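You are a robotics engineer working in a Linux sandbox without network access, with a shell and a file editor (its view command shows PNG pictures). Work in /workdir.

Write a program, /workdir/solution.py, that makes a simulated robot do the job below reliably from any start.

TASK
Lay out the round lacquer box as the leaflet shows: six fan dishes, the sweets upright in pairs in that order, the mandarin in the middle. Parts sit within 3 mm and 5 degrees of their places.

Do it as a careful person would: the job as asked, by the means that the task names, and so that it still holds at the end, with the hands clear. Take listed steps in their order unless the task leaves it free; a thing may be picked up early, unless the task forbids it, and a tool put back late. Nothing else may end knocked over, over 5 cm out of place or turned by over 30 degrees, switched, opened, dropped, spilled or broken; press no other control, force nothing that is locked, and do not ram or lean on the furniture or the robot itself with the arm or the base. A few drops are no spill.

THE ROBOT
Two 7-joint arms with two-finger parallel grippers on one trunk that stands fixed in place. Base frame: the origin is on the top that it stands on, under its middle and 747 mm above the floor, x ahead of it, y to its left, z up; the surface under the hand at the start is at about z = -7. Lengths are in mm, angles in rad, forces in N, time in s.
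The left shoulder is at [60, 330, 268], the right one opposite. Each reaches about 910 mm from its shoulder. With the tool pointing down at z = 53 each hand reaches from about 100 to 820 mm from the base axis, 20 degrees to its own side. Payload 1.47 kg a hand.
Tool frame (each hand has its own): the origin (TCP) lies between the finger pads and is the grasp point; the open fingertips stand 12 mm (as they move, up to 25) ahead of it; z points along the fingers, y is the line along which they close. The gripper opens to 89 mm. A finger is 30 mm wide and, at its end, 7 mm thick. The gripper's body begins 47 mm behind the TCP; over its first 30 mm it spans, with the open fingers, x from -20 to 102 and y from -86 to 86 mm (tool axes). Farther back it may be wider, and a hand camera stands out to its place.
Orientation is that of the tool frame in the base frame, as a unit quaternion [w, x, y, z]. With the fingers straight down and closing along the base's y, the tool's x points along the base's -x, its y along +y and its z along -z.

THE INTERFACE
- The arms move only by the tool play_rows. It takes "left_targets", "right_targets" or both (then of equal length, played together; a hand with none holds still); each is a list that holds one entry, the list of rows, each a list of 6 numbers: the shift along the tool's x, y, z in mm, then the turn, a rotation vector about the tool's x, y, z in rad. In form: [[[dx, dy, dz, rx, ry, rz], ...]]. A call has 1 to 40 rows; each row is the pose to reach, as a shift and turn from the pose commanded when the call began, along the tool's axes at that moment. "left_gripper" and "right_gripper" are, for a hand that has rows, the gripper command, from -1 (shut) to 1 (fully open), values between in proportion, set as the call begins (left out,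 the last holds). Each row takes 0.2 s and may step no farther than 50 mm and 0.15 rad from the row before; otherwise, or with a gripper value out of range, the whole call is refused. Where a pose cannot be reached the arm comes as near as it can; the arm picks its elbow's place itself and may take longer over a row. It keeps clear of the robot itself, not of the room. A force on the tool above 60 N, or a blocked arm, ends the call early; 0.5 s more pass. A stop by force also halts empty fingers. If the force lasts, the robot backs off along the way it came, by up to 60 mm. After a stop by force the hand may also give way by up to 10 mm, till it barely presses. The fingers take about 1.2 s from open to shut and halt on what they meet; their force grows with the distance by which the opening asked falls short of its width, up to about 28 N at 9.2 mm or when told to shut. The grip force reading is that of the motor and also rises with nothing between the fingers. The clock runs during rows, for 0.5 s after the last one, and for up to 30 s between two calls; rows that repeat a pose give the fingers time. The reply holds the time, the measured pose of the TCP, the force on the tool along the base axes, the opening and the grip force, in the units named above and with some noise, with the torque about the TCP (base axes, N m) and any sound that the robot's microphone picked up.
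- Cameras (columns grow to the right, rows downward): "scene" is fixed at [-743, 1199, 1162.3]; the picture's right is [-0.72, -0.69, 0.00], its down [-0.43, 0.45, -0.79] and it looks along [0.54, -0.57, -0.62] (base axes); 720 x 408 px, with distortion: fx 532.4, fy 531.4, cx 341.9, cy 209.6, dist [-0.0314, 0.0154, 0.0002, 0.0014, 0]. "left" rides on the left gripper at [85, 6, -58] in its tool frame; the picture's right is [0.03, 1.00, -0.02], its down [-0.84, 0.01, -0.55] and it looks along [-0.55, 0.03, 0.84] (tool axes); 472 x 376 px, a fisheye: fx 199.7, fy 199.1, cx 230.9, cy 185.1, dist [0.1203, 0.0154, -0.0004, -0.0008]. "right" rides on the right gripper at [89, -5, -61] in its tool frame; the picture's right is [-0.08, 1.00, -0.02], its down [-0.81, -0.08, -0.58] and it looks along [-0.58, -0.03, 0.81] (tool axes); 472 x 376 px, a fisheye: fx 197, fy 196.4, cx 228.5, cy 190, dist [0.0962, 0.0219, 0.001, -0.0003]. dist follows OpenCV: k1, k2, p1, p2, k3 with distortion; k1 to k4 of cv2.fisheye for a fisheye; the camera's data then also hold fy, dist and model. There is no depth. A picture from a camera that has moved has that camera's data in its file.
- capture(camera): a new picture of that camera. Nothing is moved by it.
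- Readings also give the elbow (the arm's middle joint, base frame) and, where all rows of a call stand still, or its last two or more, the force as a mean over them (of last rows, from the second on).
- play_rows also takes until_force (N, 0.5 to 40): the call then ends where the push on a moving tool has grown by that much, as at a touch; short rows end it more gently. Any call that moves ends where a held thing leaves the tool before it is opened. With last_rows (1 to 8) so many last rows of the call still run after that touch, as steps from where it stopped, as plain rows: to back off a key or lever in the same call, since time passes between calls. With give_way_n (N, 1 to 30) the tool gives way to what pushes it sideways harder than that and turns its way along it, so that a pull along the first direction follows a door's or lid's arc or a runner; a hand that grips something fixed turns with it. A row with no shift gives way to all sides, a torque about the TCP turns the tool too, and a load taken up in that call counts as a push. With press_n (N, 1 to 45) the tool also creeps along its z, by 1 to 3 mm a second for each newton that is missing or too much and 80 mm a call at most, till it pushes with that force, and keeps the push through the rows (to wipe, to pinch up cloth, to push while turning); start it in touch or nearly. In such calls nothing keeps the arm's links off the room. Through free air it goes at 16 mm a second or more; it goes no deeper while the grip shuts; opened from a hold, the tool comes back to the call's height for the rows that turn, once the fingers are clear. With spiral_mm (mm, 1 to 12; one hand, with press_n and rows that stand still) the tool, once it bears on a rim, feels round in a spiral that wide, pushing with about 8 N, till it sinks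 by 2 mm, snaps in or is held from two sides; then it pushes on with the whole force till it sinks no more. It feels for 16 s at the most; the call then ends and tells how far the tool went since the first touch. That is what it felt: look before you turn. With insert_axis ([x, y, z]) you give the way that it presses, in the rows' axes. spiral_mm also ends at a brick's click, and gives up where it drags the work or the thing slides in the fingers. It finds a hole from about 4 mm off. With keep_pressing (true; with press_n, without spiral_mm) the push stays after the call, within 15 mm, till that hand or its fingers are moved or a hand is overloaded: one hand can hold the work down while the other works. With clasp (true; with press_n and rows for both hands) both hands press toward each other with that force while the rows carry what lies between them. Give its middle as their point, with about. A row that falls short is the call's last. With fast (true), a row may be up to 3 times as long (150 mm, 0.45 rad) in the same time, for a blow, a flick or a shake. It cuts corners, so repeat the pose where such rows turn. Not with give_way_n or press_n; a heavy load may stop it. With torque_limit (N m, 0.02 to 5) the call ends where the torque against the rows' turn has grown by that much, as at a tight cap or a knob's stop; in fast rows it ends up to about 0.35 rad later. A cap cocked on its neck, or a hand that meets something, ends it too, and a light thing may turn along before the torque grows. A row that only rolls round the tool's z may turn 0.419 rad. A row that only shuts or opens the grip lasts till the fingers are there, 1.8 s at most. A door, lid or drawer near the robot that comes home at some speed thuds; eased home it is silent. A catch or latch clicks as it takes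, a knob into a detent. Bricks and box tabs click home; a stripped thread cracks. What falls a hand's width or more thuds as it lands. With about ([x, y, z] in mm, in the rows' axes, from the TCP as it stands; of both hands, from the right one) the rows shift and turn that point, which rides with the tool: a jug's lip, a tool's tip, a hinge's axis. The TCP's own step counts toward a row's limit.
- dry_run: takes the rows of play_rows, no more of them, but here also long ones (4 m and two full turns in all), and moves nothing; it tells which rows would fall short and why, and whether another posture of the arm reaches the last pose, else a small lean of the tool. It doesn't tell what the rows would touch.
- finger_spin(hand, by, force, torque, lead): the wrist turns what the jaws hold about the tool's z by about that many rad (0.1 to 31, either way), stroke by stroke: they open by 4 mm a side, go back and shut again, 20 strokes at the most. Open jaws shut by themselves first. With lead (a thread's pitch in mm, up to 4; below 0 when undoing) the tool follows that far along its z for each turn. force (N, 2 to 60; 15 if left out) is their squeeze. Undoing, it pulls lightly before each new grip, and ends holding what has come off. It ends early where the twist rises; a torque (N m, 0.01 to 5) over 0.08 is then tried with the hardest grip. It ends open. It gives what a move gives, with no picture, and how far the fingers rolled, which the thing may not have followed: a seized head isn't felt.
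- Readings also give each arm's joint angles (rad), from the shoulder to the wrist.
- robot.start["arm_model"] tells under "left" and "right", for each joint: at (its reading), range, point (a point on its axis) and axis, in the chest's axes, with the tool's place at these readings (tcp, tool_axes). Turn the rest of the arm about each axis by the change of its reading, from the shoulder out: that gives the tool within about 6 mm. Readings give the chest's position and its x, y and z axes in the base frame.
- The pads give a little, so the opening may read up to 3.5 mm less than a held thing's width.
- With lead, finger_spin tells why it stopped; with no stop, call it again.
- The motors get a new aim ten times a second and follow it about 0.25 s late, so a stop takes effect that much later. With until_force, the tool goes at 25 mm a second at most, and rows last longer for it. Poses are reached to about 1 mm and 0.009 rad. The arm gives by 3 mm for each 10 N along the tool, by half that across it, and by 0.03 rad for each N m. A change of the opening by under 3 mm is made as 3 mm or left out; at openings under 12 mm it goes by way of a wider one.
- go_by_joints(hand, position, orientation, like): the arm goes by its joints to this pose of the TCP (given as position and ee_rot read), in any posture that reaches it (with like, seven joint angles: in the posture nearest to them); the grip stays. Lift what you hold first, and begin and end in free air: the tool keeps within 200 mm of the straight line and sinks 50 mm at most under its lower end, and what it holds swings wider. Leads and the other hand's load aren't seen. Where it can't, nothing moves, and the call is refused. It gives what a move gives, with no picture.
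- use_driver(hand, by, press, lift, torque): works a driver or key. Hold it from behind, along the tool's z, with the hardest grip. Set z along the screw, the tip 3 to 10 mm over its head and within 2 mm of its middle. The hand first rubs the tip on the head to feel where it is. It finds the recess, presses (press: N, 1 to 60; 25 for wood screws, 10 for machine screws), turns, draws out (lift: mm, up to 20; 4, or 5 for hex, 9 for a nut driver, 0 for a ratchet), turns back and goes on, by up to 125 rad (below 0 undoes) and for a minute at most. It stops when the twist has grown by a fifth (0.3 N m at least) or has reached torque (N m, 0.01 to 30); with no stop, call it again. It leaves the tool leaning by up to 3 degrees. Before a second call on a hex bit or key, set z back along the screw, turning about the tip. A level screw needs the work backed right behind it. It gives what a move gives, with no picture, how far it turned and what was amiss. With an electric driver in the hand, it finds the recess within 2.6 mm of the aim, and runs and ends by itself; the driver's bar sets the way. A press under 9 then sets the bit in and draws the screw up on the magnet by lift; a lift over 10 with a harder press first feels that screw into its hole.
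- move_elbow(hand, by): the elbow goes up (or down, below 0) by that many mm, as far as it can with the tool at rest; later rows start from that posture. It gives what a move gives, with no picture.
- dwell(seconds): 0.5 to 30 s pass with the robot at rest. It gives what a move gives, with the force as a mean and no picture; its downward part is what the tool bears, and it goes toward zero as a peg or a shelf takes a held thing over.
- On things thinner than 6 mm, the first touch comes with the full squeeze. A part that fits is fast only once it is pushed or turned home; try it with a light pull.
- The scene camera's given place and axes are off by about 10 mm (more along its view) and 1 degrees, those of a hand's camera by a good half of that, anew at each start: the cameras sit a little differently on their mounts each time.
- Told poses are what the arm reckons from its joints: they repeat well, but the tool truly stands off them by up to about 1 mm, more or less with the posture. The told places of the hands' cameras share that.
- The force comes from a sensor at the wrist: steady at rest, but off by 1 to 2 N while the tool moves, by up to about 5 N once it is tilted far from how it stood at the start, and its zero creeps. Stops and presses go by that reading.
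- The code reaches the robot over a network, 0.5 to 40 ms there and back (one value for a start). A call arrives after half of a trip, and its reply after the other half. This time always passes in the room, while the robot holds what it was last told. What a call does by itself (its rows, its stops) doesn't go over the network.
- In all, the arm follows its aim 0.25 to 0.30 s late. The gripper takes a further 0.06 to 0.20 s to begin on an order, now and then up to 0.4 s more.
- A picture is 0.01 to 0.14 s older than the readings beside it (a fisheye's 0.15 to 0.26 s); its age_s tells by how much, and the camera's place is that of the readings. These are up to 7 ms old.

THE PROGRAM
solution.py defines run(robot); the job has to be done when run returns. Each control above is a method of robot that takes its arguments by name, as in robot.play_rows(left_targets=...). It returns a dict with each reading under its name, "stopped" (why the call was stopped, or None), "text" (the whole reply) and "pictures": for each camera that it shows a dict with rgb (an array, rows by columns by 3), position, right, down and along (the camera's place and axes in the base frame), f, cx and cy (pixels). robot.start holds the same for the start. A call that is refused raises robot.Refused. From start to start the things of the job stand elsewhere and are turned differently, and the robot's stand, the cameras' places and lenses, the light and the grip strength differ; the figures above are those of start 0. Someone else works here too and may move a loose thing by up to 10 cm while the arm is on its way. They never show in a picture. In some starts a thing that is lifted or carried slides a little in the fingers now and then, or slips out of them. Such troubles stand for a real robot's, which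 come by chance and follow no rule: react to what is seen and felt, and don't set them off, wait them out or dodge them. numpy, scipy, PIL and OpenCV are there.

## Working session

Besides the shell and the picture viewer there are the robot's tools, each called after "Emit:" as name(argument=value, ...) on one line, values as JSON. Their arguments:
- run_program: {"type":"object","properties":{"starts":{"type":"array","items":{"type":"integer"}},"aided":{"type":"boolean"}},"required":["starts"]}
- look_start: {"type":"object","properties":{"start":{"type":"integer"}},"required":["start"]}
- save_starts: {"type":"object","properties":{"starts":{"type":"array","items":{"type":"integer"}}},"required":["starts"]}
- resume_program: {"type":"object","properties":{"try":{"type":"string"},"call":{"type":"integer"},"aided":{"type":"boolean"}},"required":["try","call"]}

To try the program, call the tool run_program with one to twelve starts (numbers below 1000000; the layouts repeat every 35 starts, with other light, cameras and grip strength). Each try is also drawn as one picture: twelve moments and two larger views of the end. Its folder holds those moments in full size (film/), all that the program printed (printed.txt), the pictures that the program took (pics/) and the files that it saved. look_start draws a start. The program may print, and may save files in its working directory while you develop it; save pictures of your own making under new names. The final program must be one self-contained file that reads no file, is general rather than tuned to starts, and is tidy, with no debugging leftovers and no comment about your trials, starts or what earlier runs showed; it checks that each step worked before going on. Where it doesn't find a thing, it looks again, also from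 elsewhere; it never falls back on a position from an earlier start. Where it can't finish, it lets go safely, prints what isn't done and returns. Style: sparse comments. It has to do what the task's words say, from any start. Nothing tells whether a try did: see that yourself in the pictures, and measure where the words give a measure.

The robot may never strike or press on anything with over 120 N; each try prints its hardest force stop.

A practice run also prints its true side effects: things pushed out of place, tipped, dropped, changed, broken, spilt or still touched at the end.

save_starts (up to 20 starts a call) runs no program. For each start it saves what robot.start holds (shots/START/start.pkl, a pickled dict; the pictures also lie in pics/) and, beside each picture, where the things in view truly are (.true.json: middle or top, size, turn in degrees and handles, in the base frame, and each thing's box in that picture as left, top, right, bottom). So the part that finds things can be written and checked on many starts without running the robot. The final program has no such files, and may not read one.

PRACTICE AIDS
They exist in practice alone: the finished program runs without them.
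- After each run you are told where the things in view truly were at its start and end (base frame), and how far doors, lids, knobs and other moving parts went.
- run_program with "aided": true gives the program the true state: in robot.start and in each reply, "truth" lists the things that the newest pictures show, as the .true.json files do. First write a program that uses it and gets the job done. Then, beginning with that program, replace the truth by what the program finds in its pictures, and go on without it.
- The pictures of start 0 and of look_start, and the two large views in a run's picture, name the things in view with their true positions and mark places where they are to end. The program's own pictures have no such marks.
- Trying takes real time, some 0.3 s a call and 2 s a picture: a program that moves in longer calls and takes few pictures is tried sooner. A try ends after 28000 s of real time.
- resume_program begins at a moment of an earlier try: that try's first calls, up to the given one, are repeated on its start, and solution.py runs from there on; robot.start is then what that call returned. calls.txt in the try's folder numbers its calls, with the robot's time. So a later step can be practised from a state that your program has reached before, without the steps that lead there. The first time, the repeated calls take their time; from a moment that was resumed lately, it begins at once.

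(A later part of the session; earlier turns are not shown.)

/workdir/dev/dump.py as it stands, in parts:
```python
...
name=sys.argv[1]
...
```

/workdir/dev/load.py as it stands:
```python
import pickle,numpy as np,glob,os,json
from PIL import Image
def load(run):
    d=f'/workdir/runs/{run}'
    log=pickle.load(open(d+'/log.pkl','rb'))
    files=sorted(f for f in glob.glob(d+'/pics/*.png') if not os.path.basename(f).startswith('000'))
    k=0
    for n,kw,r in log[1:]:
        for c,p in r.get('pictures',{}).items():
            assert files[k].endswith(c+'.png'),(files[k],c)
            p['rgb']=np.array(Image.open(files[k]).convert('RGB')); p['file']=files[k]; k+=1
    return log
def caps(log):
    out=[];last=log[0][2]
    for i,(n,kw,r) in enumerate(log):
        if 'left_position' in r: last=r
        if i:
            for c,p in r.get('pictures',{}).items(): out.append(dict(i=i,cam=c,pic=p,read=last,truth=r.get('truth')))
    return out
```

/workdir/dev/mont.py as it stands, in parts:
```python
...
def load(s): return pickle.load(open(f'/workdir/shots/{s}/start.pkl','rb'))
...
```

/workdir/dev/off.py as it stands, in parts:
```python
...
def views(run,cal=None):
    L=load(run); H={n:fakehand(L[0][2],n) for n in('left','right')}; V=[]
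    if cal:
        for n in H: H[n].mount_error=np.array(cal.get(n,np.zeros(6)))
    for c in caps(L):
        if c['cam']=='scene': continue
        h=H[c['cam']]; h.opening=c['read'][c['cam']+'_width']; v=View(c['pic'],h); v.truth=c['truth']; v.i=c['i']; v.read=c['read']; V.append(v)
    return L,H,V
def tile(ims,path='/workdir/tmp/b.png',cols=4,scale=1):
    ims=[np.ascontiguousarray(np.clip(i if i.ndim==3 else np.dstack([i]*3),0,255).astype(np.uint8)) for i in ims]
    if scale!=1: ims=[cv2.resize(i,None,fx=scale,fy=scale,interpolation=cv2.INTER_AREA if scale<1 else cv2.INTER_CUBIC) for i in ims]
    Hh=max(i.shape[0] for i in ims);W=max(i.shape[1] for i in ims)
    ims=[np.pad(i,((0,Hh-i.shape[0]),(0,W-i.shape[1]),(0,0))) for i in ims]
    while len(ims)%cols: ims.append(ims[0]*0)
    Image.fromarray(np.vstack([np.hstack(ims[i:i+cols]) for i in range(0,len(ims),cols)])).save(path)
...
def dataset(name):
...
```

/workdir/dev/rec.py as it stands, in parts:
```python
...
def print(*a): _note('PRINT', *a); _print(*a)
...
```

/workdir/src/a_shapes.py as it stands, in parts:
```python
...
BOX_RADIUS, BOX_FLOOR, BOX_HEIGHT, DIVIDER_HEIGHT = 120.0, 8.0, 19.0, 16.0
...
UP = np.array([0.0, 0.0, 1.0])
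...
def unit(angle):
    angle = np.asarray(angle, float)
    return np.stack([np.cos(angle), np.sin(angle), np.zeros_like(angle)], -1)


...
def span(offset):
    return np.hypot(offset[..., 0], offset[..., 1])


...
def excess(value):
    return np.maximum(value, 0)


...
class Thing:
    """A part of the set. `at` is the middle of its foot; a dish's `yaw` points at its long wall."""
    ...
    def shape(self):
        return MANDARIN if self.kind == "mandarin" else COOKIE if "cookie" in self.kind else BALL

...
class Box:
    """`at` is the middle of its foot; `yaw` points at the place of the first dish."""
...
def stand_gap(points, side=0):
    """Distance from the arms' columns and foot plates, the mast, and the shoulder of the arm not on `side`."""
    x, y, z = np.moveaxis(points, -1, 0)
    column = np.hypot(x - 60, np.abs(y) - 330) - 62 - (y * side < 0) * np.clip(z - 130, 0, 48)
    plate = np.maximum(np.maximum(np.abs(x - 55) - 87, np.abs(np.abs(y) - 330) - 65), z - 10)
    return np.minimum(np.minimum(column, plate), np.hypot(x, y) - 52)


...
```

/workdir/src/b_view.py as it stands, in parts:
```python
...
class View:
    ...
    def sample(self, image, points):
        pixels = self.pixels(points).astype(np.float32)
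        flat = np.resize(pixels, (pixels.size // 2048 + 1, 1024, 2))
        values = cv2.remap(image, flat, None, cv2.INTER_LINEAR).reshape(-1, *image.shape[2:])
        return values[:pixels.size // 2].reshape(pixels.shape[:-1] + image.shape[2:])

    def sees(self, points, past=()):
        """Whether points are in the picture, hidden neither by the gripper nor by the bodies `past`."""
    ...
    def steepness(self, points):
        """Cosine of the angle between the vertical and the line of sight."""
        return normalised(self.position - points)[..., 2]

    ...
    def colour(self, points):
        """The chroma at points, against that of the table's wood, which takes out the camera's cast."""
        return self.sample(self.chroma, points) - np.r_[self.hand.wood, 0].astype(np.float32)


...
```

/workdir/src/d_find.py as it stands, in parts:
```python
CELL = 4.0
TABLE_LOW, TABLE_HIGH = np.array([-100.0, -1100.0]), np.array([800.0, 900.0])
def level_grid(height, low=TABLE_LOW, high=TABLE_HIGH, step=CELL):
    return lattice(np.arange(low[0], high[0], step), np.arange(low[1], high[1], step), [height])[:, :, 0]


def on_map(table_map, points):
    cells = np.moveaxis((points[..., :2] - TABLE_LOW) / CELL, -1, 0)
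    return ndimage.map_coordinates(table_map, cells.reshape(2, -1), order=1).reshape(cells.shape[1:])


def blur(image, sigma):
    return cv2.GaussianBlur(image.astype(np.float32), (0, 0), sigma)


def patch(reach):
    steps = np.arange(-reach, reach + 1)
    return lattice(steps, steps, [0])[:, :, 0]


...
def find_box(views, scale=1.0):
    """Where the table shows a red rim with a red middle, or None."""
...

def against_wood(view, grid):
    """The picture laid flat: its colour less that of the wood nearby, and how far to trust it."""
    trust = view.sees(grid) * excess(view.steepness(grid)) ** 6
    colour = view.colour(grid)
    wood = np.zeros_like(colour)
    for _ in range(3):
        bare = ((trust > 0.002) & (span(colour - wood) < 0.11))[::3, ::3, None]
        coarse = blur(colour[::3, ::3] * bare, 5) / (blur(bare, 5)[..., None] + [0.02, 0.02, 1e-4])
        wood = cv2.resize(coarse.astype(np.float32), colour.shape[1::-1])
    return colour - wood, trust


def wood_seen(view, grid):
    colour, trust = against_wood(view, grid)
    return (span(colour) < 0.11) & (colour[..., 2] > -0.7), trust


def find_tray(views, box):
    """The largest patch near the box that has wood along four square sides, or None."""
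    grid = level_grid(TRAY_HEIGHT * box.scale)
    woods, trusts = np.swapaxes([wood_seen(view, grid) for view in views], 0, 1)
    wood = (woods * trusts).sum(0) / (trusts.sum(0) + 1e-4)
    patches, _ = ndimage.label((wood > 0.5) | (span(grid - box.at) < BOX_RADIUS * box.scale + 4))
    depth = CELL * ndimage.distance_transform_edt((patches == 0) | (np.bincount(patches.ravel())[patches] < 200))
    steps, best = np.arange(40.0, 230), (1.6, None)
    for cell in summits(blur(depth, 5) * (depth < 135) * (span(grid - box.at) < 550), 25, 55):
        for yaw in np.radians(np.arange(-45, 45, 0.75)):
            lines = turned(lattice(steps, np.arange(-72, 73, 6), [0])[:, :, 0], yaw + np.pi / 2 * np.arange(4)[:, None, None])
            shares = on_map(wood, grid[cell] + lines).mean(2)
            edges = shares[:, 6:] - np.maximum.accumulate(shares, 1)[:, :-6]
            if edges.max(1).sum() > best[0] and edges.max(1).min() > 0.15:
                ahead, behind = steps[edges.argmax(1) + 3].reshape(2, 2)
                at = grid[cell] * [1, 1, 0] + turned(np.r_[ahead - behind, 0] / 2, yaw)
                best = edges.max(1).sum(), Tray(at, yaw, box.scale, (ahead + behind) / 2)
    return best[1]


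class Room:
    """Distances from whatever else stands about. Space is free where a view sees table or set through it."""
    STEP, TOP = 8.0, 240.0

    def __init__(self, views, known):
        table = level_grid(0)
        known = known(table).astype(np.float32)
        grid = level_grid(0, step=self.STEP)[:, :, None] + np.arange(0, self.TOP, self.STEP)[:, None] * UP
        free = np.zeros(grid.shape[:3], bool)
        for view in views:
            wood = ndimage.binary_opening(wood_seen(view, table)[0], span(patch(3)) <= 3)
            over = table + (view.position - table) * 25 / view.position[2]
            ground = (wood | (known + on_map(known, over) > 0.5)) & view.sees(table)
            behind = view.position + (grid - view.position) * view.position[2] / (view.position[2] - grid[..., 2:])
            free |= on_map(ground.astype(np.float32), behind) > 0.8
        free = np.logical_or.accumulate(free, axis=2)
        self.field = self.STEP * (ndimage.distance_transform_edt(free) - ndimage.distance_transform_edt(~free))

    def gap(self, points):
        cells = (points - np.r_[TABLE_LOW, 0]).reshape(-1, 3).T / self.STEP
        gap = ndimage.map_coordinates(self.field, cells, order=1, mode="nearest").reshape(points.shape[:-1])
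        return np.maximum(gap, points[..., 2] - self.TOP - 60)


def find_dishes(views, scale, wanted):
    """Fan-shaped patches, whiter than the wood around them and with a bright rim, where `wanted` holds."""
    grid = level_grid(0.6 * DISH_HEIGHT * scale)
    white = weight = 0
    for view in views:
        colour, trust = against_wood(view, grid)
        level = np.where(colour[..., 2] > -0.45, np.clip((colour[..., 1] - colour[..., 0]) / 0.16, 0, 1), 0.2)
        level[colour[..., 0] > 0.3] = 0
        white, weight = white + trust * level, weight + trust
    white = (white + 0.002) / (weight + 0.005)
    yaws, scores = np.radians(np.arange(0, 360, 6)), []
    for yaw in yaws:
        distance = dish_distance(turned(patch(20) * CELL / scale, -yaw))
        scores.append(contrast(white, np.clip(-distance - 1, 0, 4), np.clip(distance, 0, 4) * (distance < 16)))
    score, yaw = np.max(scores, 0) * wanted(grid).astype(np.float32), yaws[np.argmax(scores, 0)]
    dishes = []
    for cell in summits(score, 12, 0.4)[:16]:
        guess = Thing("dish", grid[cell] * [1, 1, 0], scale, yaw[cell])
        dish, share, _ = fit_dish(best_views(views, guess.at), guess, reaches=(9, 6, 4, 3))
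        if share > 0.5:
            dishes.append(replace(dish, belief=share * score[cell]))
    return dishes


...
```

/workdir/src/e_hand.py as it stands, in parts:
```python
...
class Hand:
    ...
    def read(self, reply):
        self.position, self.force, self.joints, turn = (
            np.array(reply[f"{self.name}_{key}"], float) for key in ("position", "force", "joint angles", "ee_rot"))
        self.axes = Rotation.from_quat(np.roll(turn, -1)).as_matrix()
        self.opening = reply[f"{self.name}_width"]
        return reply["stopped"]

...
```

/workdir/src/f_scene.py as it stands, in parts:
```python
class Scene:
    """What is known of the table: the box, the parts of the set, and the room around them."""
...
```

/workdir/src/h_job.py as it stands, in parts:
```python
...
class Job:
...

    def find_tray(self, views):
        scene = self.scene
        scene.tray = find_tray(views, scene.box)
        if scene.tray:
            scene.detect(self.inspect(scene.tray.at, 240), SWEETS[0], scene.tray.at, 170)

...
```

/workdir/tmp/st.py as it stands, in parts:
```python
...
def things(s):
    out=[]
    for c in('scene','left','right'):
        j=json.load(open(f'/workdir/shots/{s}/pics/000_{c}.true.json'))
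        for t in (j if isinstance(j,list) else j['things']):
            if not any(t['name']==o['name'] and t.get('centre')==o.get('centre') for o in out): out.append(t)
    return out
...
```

```bash
cd /workdir && cat > tmp/a.py <<'E'
exec(open('/workdir/dev/off.py').read())
for s in (48,50):
    L=load(f'016_start{s}')
    for i,(n,k,r) in list(enumerate(L))[-13:]:
        h='left' if 'left_targets' in k else 'right'
        if n=='play_rows': print(i,h,np.array(r[h+'_position']),np.array(r[h+'_joint angles']),r['stopped'], [l for l in r['text'].split('\n') if 'short' in l or 'reach' in l][:1])
E
python tmp/a.py | cut -c1-330
```

```text
34 right [ 275.4 -325.7   35.6] [-0.31 -0.49  0.52  3.12  0.5   0.51 -0.31] None []
35 right [ 276.1 -325.9   31.8] [-0.32 -0.46  0.52  3.12  0.5   0.48 -0.31] stopped in row 10 (right hand): the force on the tool changed by as much as was asked; the commanded pose now lies on the row's line, as far along as the tool got []
36 right [ 276.5 -325.9   31.9] [-0.32 -0.46  0.52  3.12  0.5   0.48 -0.31] stopped in row 4 (right hand): the force on the tool changed by as much as was asked; the commanded pose now lies on the row's line, as far along as the tool got []
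37 right [ 275.5 -325.5  100.5] [-0.31 -0.83  0.43  3.05  0.4   0.92 -0.29] None []
38 right [ 241.5 -685.9  329.8] [-1.14 -0.47  0.03  2.28  0.02  1.09 -0.01] None []
39 left [178.9 -31.7 326.2] [ 0.57 -0.64  0.52  2.32  0.38  1.17 -0.32] None []
40 left [178.9 -31.4 175.6] [ 0.7  -0.44  0.52  2.64  0.48  0.71 -0.74] None []
41 left [ 257.9 -273.1  175.2] [ 0.76  0.5   0.56  1.68 -0.24  0.8  -0.21] None ['left hand out of reach, approached as far as the arm can: row 8 (row 8: the arm would meet the other arm; short by 5.0 mm and 0.0 rad)']
42 left [ 257.8 -273.1  175.9] [ 0.76  0.5   0.56  1.68 -0.24  0.8  -0.21] None ['left hand out of reach, approached as far as the arm can: row 1 (row 1: the arm would meet the other arm; short by 8.0 mm and 0.0 rad)']
43 left [ 257.8 -273.1  175.8] [ 0.76  0.5   0.56  1.68 -0.24  0.8  -0.21] None []
44 left [179.1 -30.6 177.2] [ 0.64 -0.46  0.57  2.64  0.53  0.73 -0.77] None []
45 left [180.3 -31.3 326.6] [ 0.54 -0.65  0.54  2.31  0.41  1.18 -0.35] None []
46 left [245.  685.9 326.8] [-0.7  -0.49 -0.31  2.27 -0.19  1.1   0.17] None []
31 right [ 264.  -398.2   95.1] [-0.71 -0.84  0.52  3.06  0.49  0.91 -0.34] None []
32 right [ 263.9 -398.5   47. ] [-0.66 -0.57  0.52  3.12  0.5   0.59 -0.31] None []
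33 right [ 263.8 -398.3   29.1] [-0.66 -0.45  0.53  3.12  0.52  0.47 -0.31] None []
34 right [ 264.1 -398.9   24.9] [-0.66 -0.41  0.54  3.12  0.52  0.43 -0.32] stopped in row 11 (right hand): the force on the tool changed by as much as was asked; the commanded pose now lies on the row's line, as far along as the tool got []
35 right [ 264.  -398.8   24.8] [-0.66 -0.41  0.54  3.12  0.52  0.43 -0.32] stopped in row 4 (right hand): the force on the tool changed by as much as was asked; the commanded pose now lies on the row's line, as far along as the tool got []
36 right [ 264.  -398.5   95.2] [-0.66 -0.82  0.44  3.06  0.41  0.89 -0.29] None []
37 right [ 241.4 -686.5  323.3] [-1.29 -0.48  0.16  2.29  0.09  1.07 -0.08] None []
38 left [438.  289.4 324.6] [ 0.11 -0.54  0.    2.34 -0.    1.1   0.  ] None []
39 left [438.  290.1 174.8] [ 0.22 -0.39 -0.15  2.66  0.06  0.64 -0.42] None []
40 left [ 240.1 -277.8  174.1] [ 0.98  0.45  0.33  1.7  -0.09  0.78 -0.3 ] None ['left hand out of reach, approached as far as the arm can: row 20 (row 20: the arm would meet the other arm; short by 8.0 mm and 0.017 rad)']
41 left [ 240.4 -277.5  174.1] [ 0.98  0.45  0.33  1.7  -0.09  0.78 -0.31] None ['left hand out of reach, approached as far as the arm can: row 1 (row 1: the arm would meet the other arm; short by 9.0 mm and 0.017 rad)']
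42 left [ 240.5 -277.6  174.1] [ 0.98  0.46  0.33  1.69 -0.08  0.79 -0.31] None []
43 left [ 240.5 -277.5  174.1] [ 0.98  0.46  0.33  1.69 -0.08  0.79 -0.31] None ['left hand out of reach, approached as far as the arm can: row 1 (row 1: the arm would meet the other arm; short by 9.0 mm and 0.0 rad)']
```

```bash
cd /workdir && (for s in 36 37 38 39 40 41 43 45 46 48 49 50; do echo 016_start$s; done | xargs -P2 -n1 python dev/dump.py 2>&1 | tail -3)
cat > tmp/w.py <<'E'
exec(open('/workdir/dev/off.py').read())
import os
NAMES=[f'015_start{s}' for s in (0,12,16)]+[f'016_start{s}' for s in (36,37,38,39,40,41,43,45,46,48,49,50)]
def survey(name):
    D=dataset(name); V=[v for v in D.views if v.position[2]>380][:12]
    V=V[6:12] if name[-2:] in('37','46') else V[:6]
    T=V[0].truth; b=[t for t in T if 'lacq' in t['name']][0]
    D.B=Box(np.r_[b['centre'][:2],0.],np.radians(b['yaw']),b['size'][0]/240); D.V=V; D.T=T
    return D
E
cat > tmp/a.py <<'E'
exec(open('/workdir/tmp/w.py').read())
ims=[]
for n in NAMES:
    D=survey(n); grid=level_grid(0)
    woods, trusts = np.swapaxes([wood_seen(view, grid) for view in D.V], 0, 1)
    wood = (woods * trusts).sum(0) / (trusts.sum(0) + 1e-4)
    rgb=sum(v.sample(v.rgb,grid)*(t**2)[...,None] for v,t in zip(D.V,trusts))/((trusts**2).sum(0)[...,None]+1e-9)
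    ims.append(np.vstack([rgb[::-1,::-1][20:,20:-60],np.dstack([wood*255]*3)[::-1,::-1][20:,20:-60]]))
tile(ims,cols=5,scale=0.9)
E
python tmp/a.py
```

```text
016_start46 32 views 0 tracks
016_start50 12 views 0 tracks
016_start49 20 views 0 tracks
```

View /workdir/tmp/b.png

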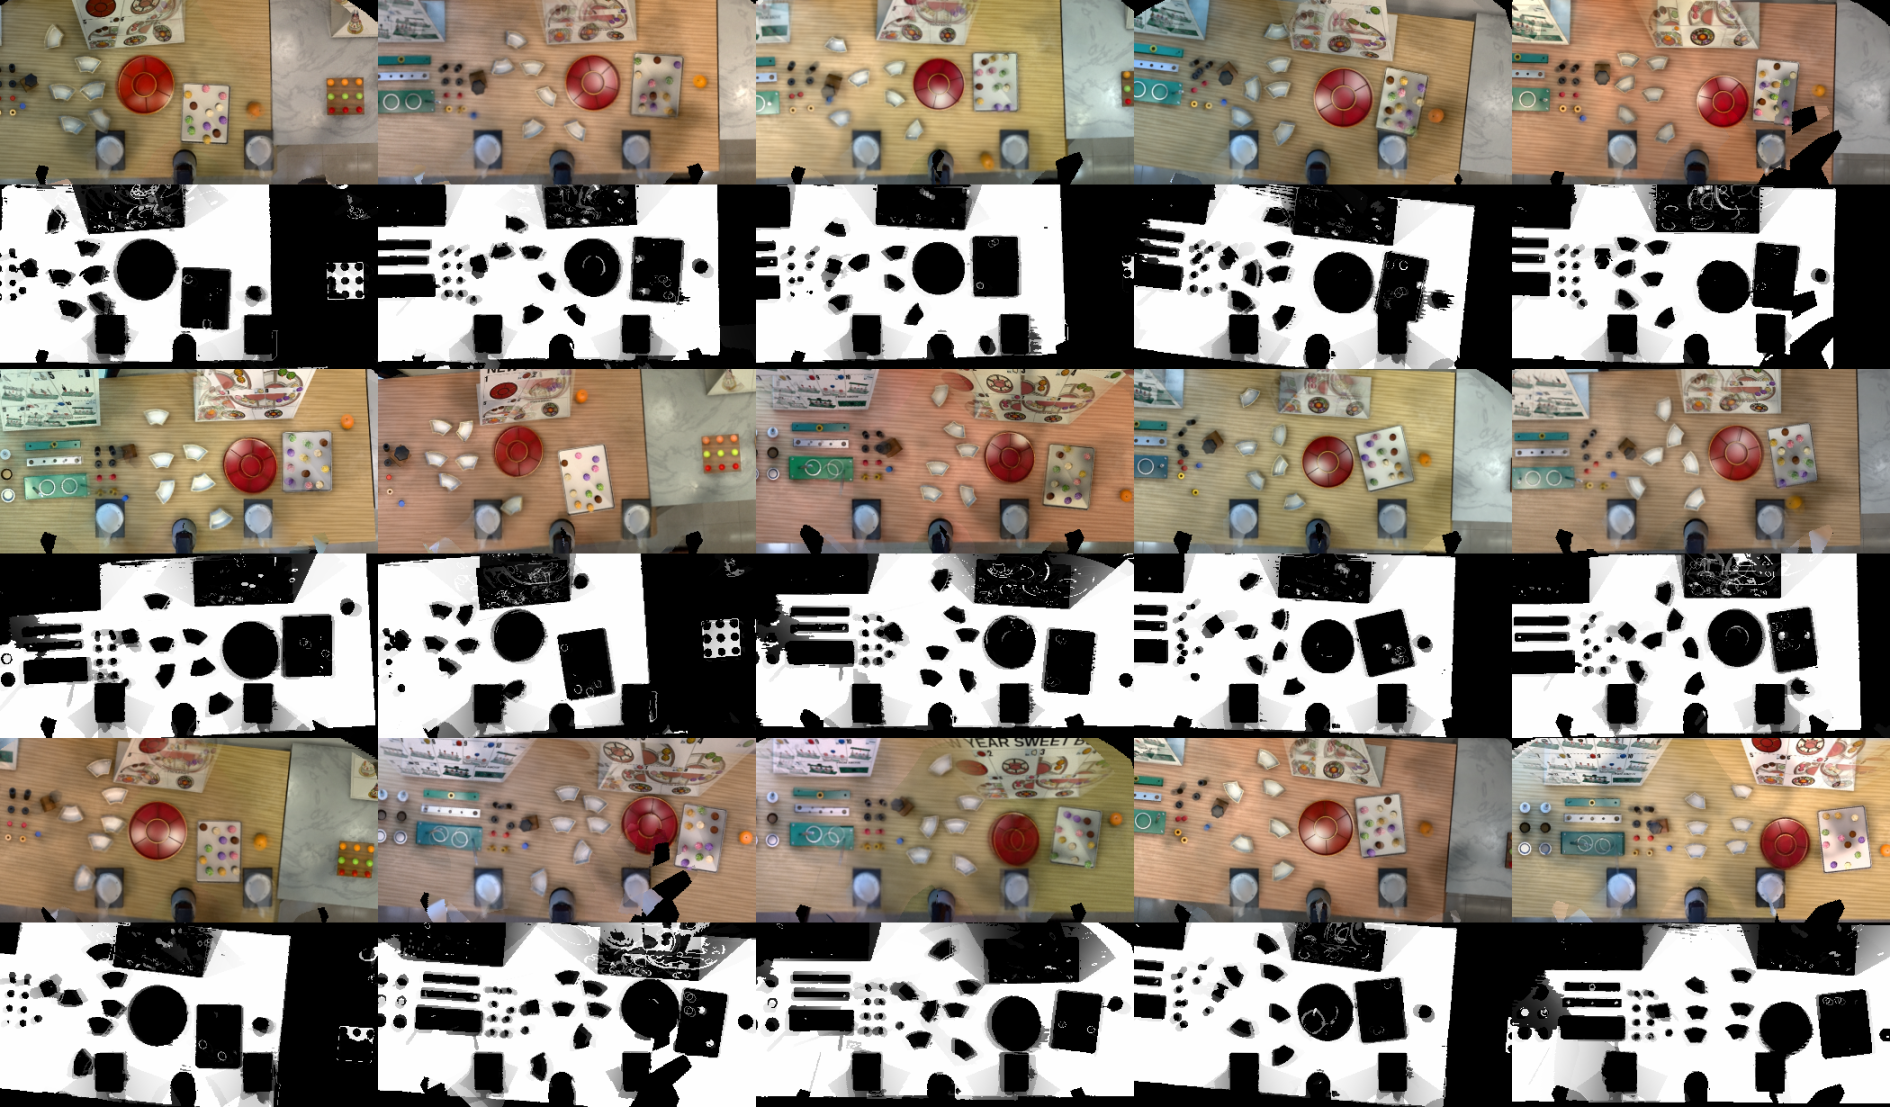

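```bash
cd /workdir && cat > tmp/a.py <<'E'
exec(open('/workdir/tmp/w.py').read())
ims=[]
for n,ks in (('016_start46',(0,1,6,7)),('016_start36',(0,1))):
    D=survey(n); grid=level_grid(0); print({k:h.wood for k,h in D.hands.items()})
    V=[v for v in D.views if v.position[2]>380]
    for k in ks:
        v=V[k]; c=v.colour(grid); w=against_wood(v,grid)[0]; m=v.sees(grid)[...,None]
        f=lambda a:(a*m)[::-1,::-1][:,170:-40]
        ims.append(np.vstack([f(v.sample(v.rgb,grid)),f(128+np.dstack([c[...,0],0*c[...,0],c[...,1]])*600),f(128+np.dstack([w[...,0],0*c[...,0],w[...,1]])*600),f(np.dstack([128+w[...,2]*200]*3))]))
tile(ims,cols=6,scale=1)
E
python tmp/a.py
```

```text
{'right': array([ 0.2 , -0.21], dtype=float32), 'left': array([ 0.21, -0.14], dtype=float32)}
{'right': array([ 0.19, -0.32], dtype=float32), 'left': array([ 0.11, -0.3 ], dtype=float32)}
```

View /workdir/tmp/b.png

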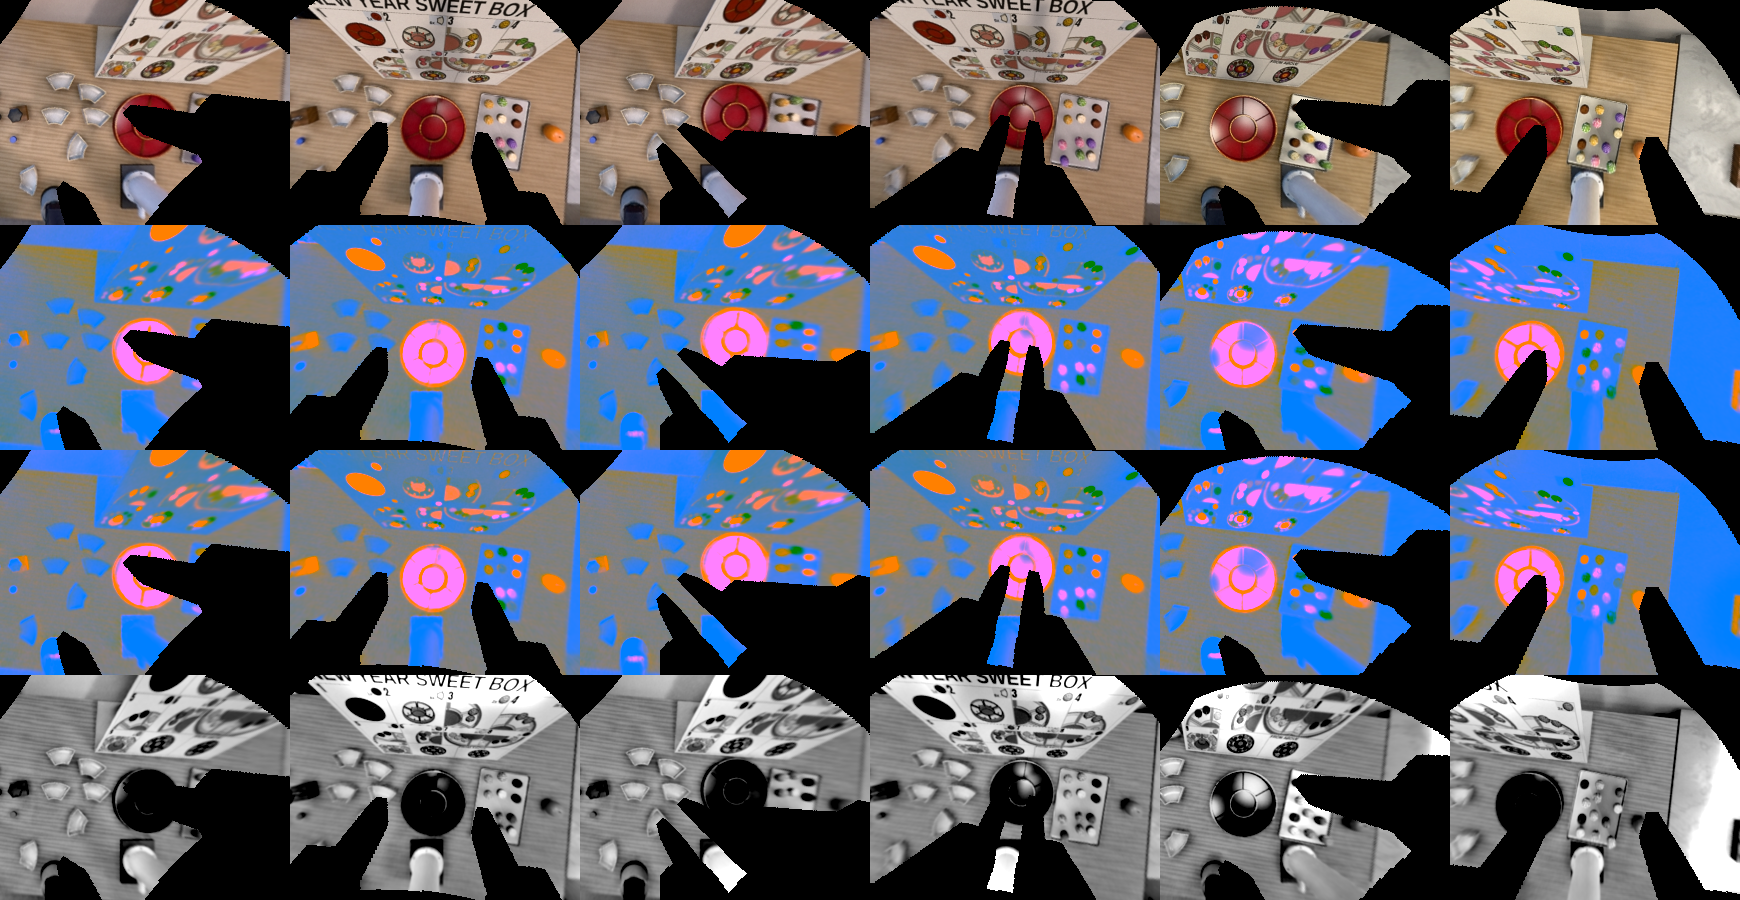

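```bash
cd /workdir && cat > tmp/ed.py <<'E'
def sub(f,a,b,n=1):
    f='/workdir/src/'+[x for x in __import__('os').listdir('/workdir/src') if x.startswith(f+'_')][0] if len(f)==1 else f
    s=open(f).read(); assert a in s,(f,a); open(f,'w').write(s.replace(a,b) if n==0 else s.replace(a,b,n))
def cut(f,a,b,new):
    f='/workdir/src/'+[x for x in __import__('os').listdir('/workdir/src') if x.startswith(f+'_')][0] if len(f)==1 else f
    s=open(f).read(); i=s.index(a); j=s.index(b,i+1) if b else len(s); open(f,'w').write(s[:i]+new+s[j:])
E
python - <<'E'
exec(open('/workdir/tmp/ed.py').read())
cut('d','def against_wood','def find_tray','''def unlike_wood(difference):
    return span(difference) + 0.2 * excess(difference[..., 2] - 0.1) + excess(-0.6 - difference[..., 2])


def against_wood(view, grid):
    """The picture laid flat: its colour less that of the wood nearby, and how far to trust it."""
    trust = view.sees(grid) * excess(view.steepness(grid)) ** 6
    colour = view.colour(grid)
    difference = colour * [1, 1, 0]
    for _ in range(4):
        bare = ndimage.binary_erosion((trust > 0.002) & (unlike_wood(difference) < 0.075))[::3, ::3, None]
        wood = blur(colour[::3, ::3] * bare, 5) / (blur(bare, 5)[..., None] + [0.02, 0.02, 1e-4])
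        difference = colour - cv2.resize(wood.astype(np.float32), colour.shape[1::-1])
    return difference, trust


def wood_seen(views, grid):
    """Where each view shows wood, and where they do on the whole."""
    differences, trusts = zip(*(against_wood(view, grid) for view in views))
    woods = unlike_wood(np.array(differences)) < 0.11
    return woods, (woods * trusts).sum(0) / (sum(trusts) + 1e-4)


def largest_patch(mask):
    patches, _ = ndimage.label(ndimage.binary_opening(mask, span(patch(2)) <= 2))
    return patches == np.bincount(patches[patches > 0], minlength=2).argmax()


''')
cut('d','    woods, trusts = np.swapaxes','    steps, best','''    wood = wood_seen(views, grid)[1]
    wood[(span(grid - box.at) < BOX_RADIUS * box.scale + 4) | (stand_gap(grid * [1, 1, 0]) < 6)] = 0.6
    depth = CELL * ndimage.distance_transform_edt(~largest_patch(wood > 0.5))
''')
cut('d','class Room','def find_dishes','''class Room:
    """Distances from whatever else stands about. Space is free where a view sees table or set through it."""
    STEP, TOP = 8.0, 296.0

    def __init__(self, views, covered):
        table = level_grid(0)
        covered = covered(table).astype(np.float32)
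        woods, wood = wood_seen(views, table)
        ground = largest_patch((wood > 0.5) | (covered > 0))
        grid = level_grid(0, step=self.STEP)[:, :, None] + np.arange(0, self.TOP, self.STEP)[:, None] * UP
        free = on_map(ground.astype(np.float32), grid) > 0.5
        for view, wood in zip(views, woods):
            over = table + (view.position - table) * 25 / view.position[2]
            bare = (wood & ground | (covered + on_map(covered, over) > 0.5)) & view.sees(table)
            behind = view.position + (grid - view.position) * view.position[2] / (view.position[2] - grid[..., 2:])
            free |= on_map(bare.astype(np.float32), behind) > 0.8
        taken = ndimage.binary_propagation(~free & (grid[..., 2] == 0), mask=~free)
        self.field = self.STEP * (ndimage.distance_transform_edt(~taken) - ndimage.distance_transform_edt(taken))

    def gap(self, points):
        cells = (points - np.r_[TABLE_LOW, 0]).reshape(-1, 3).T / self.STEP
        gap = ndimage.map_coordinates(self.field, cells, order=1, mode="nearest").reshape(points.shape[:-1])
        return np.maximum(gap, points[..., 2] - self.TOP)


''')
E
cat > tmp/a.py <<'E'
exec(open('/workdir/tmp/w.py').read())
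import time
ims=[]
for n in NAMES:
    D=survey(n); S=Scene(); S.box=D.B
    if n[-2:] in('37','46'):
        D.V=D.views[:6]; S.box.at=find_box(D.V)
    S.tray=find_tray(D.V,S.box); print(n[-2:],S.tray and (S.tray.at[:2],S.tray.half_size),end=' ')
    for t in D.T:
        if 'dish' in t['name']:
            y=np.radians(t['yaw']+90); S.things.append(Thing('dish',np.r_[t['centre'][:2],0]+2.85*unit(y),S.box.scale,y))
    t0=time.time(); R=Room(D.V,S.covered); T=R.field<0; z=np.arange(T.shape[2])*8+8
    h=(T*z).max(2); im=cv2.applyColorMap(np.clip(np.sqrt(h/300)*255,0,255).astype(np.uint8),cv2.COLORMAP_JET)[...,::-1]*(h>0)[...,None]
    im[S.covered(level_grid(0,step=8.0))&(h==0)]=90
    ims.append(cv2.resize(im[::-1,::-1][:,10:-25],None,fx=2,fy=2,interpolation=0))
print(time.time()-t0)
tile(ims,cols=4)
E
python tmp/a.py | sed 's/array//g'
```

```text
t0 (([216.95, -93.05]), ([131., 106.])) 12 (([ 342.03, -419.63]), ([139. , 112.5])) 16 (([ 355.53, -246.01]), ([131.5, 104. ])) 36 (([ 270.78, -370.5 ]), ([138.5,  98.5])) 37 (([ 314.1 , -350.82]), ([141.,  97.])) 38 (([ 307.54, -549.51]), ([134.5, 112.5])) 39 (([ 230.12, -105.56]), ([145., 106.])) 40 (([ 240.62, -574.64]), ([138.5, 104. ])) 41 (([ 323.03, -296.23]), ([129., 111.])) 43 (([ 336.86, -430.72]), ([133. ,  98.5])) 45 (([ 217.51, -151.52]), ([137.5, 100.5])) 46 (([ 274.69, -618.17]), ([142. ,  99.5])) 48 (([ 279.7 , -606.45]), ([128.5, 102.5])) 49 (([ 330.69, -277.67]), ([134.5, 105.5])) 50 (([ 268.12, -660.99]), ([141., 109.])) 0.6427099704742432
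```

View /workdir/tmp/b.png

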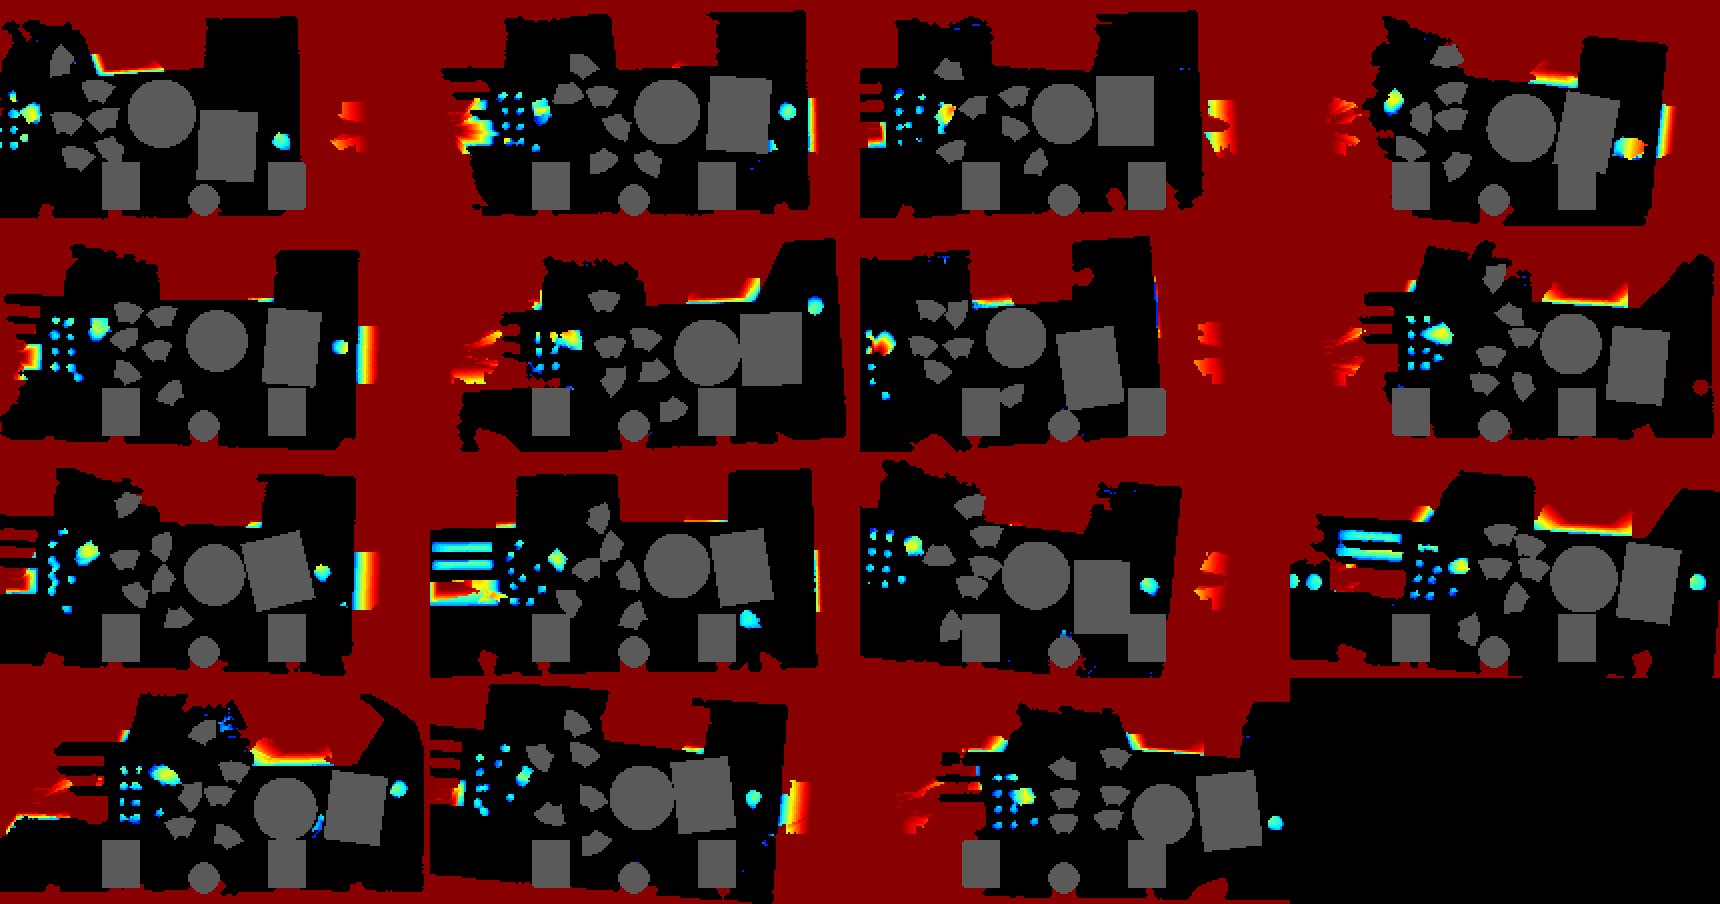

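```bash
cd /workdir && python - <<'E'
exec(open('/workdir/tmp/ed.py').read())
sub('d','''    for _ in range(4):
        bare = ndimage.binary_erosion((trust > 0.002) & (unlike_wood(difference) < 0.075))[::3, ::3, None]
        wood = blur(colour[::3, ::3] * bare, 5) / (blur(bare, 5)[..., None] + [0.02, 0.02, 1e-4])
''','''    for _ in range(4):
        bare = ndimage.binary_erosion((trust > 0.002) & (unlike_wood(difference) < 0.075))[::3, ::3, None]
        wood = 0
        for sigma in (20, 5):
            wood = (blur(colour[::3, ::3] * bare, sigma) + 0.05 * wood) / (blur(bare, sigma)[..., None] + (1e-4, 0.05)[sigma < 9])
''')
cut('d','class Room','def find_dishes','''def height_limit(ground):
    """How high things can be that hide the table: wide ones are boards that lean back, the others are small."""
    row = np.arange(len(ground))[:, None]
    front, back = np.maximum.accumulate(ground * row), np.logical_or.accumulate(ground[::-1])[::-1]
    hidden = ~ground & (front > 0)
    board = ndimage.binary_dilation(ndimage.binary_opening(hidden, np.ones((1, 50))), iterations=12, mask=hidden)
    return np.where(board, 12 + 1.9 * CELL * (row - front), 115 * (hidden & back))


class Room:
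    """Distances from whatever else stands about. Space is free where a view sees table or set through it."""
    STEP, TOP = 8.0, 296.0

    def __init__(self, views, covered):
        table = level_grid(0)
        woods, wood = wood_seen(views, table)
        ground = largest_patch((wood > 0.5) | covered(table))
        grid = level_grid(0, step=self.STEP)[:, :, None] + np.arange(0, self.TOP, self.STEP)[:, None] * UP
        taken = grid[..., 2] < on_map(height_limit(ground), grid)
        for view, wood in zip(views, woods):
            bare = (wood & ground | covered(table)) & view.sees(table)
            behind = view.position + (grid - view.position) * view.position[2] / (view.position[2] - grid[..., 2:])
            taken &= on_map(bare.astype(np.float32), behind) < 0.8
        self.field = self.STEP * (ndimage.distance_transform_edt(~taken) - ndimage.distance_transform_edt(taken))

    def gap(self, points):
        cells = (points - np.r_[TABLE_LOW, 0]).reshape(-1, 3).T / self.STEP
        gap = ndimage.map_coordinates(self.field, cells, order=1, mode="nearest").reshape(points.shape[:-1])
        return np.maximum(gap, points[..., 2] - self.TOP)


''')
E
python tmp/a.py | sed 's/array//g' | tail -c 300
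```

```text
 ([129.5, 111. ])) 43 (([ 336.86, -430.72]), ([133. ,  98.5])) 45 (([ 217.51, -151.52]), ([137.5, 100.5])) 46 (([ 274.69, -618.17]), ([142. ,  99.5])) 48 (([ 279.7 , -606.45]), ([128.5, 102.5])) 49 (([ 330.69, -277.67]), ([134.5, 105.5])) 50 (([ 268.12, -660.99]), ([141., 109.])) 0.9700193405151367
```

View /workdir/tmp/b.png

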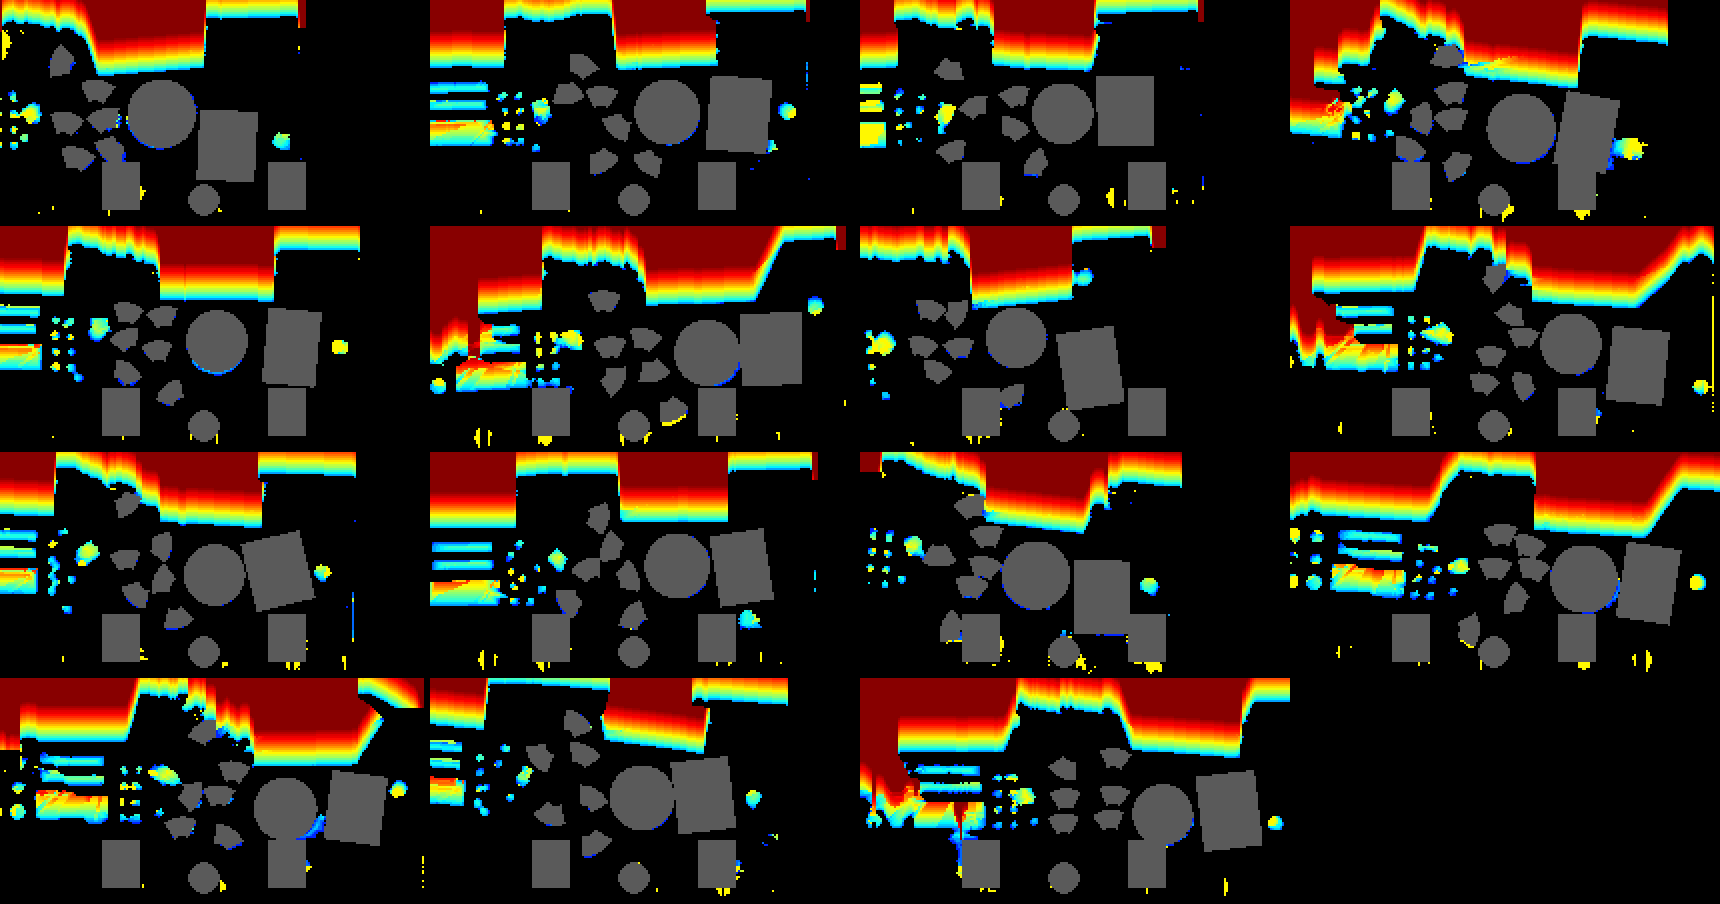

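```bash
cd /workdir && cp tmp/a.py tmp/room.py && cat > tmp/a.py <<'E'
exec(open('/workdir/tmp/w.py').read())
ims=[]
for n,ks in (('016_start36',(4,)),('016_start40',(0,3)),('016_start48',(3,)),('016_start41',(4,)),('016_start38',(4,))):
    D=survey(n); grid=level_grid(0)
    for k in ks:
        v=D.V[k]; c=v.colour(grid); w=against_wood(v,grid)[0]; m=v.sees(grid)[...,None]
        f=lambda a:(a*m)[::-1,::-1][:170,20:290]
        ims.append(np.vstack([f(v.sample(v.rgb,grid)),f(128+np.dstack([c[...,0],0*c[...,0],c[...,1]])*400),f(128+np.dstack([w[...,0],0*c[...,0],w[...,1]])*400),f(np.dstack([128+w[...,2]*200]*3))]))
tile(ims,cols=6,scale=1)
E
python tmp/a.py
```

```text
(no output)
```

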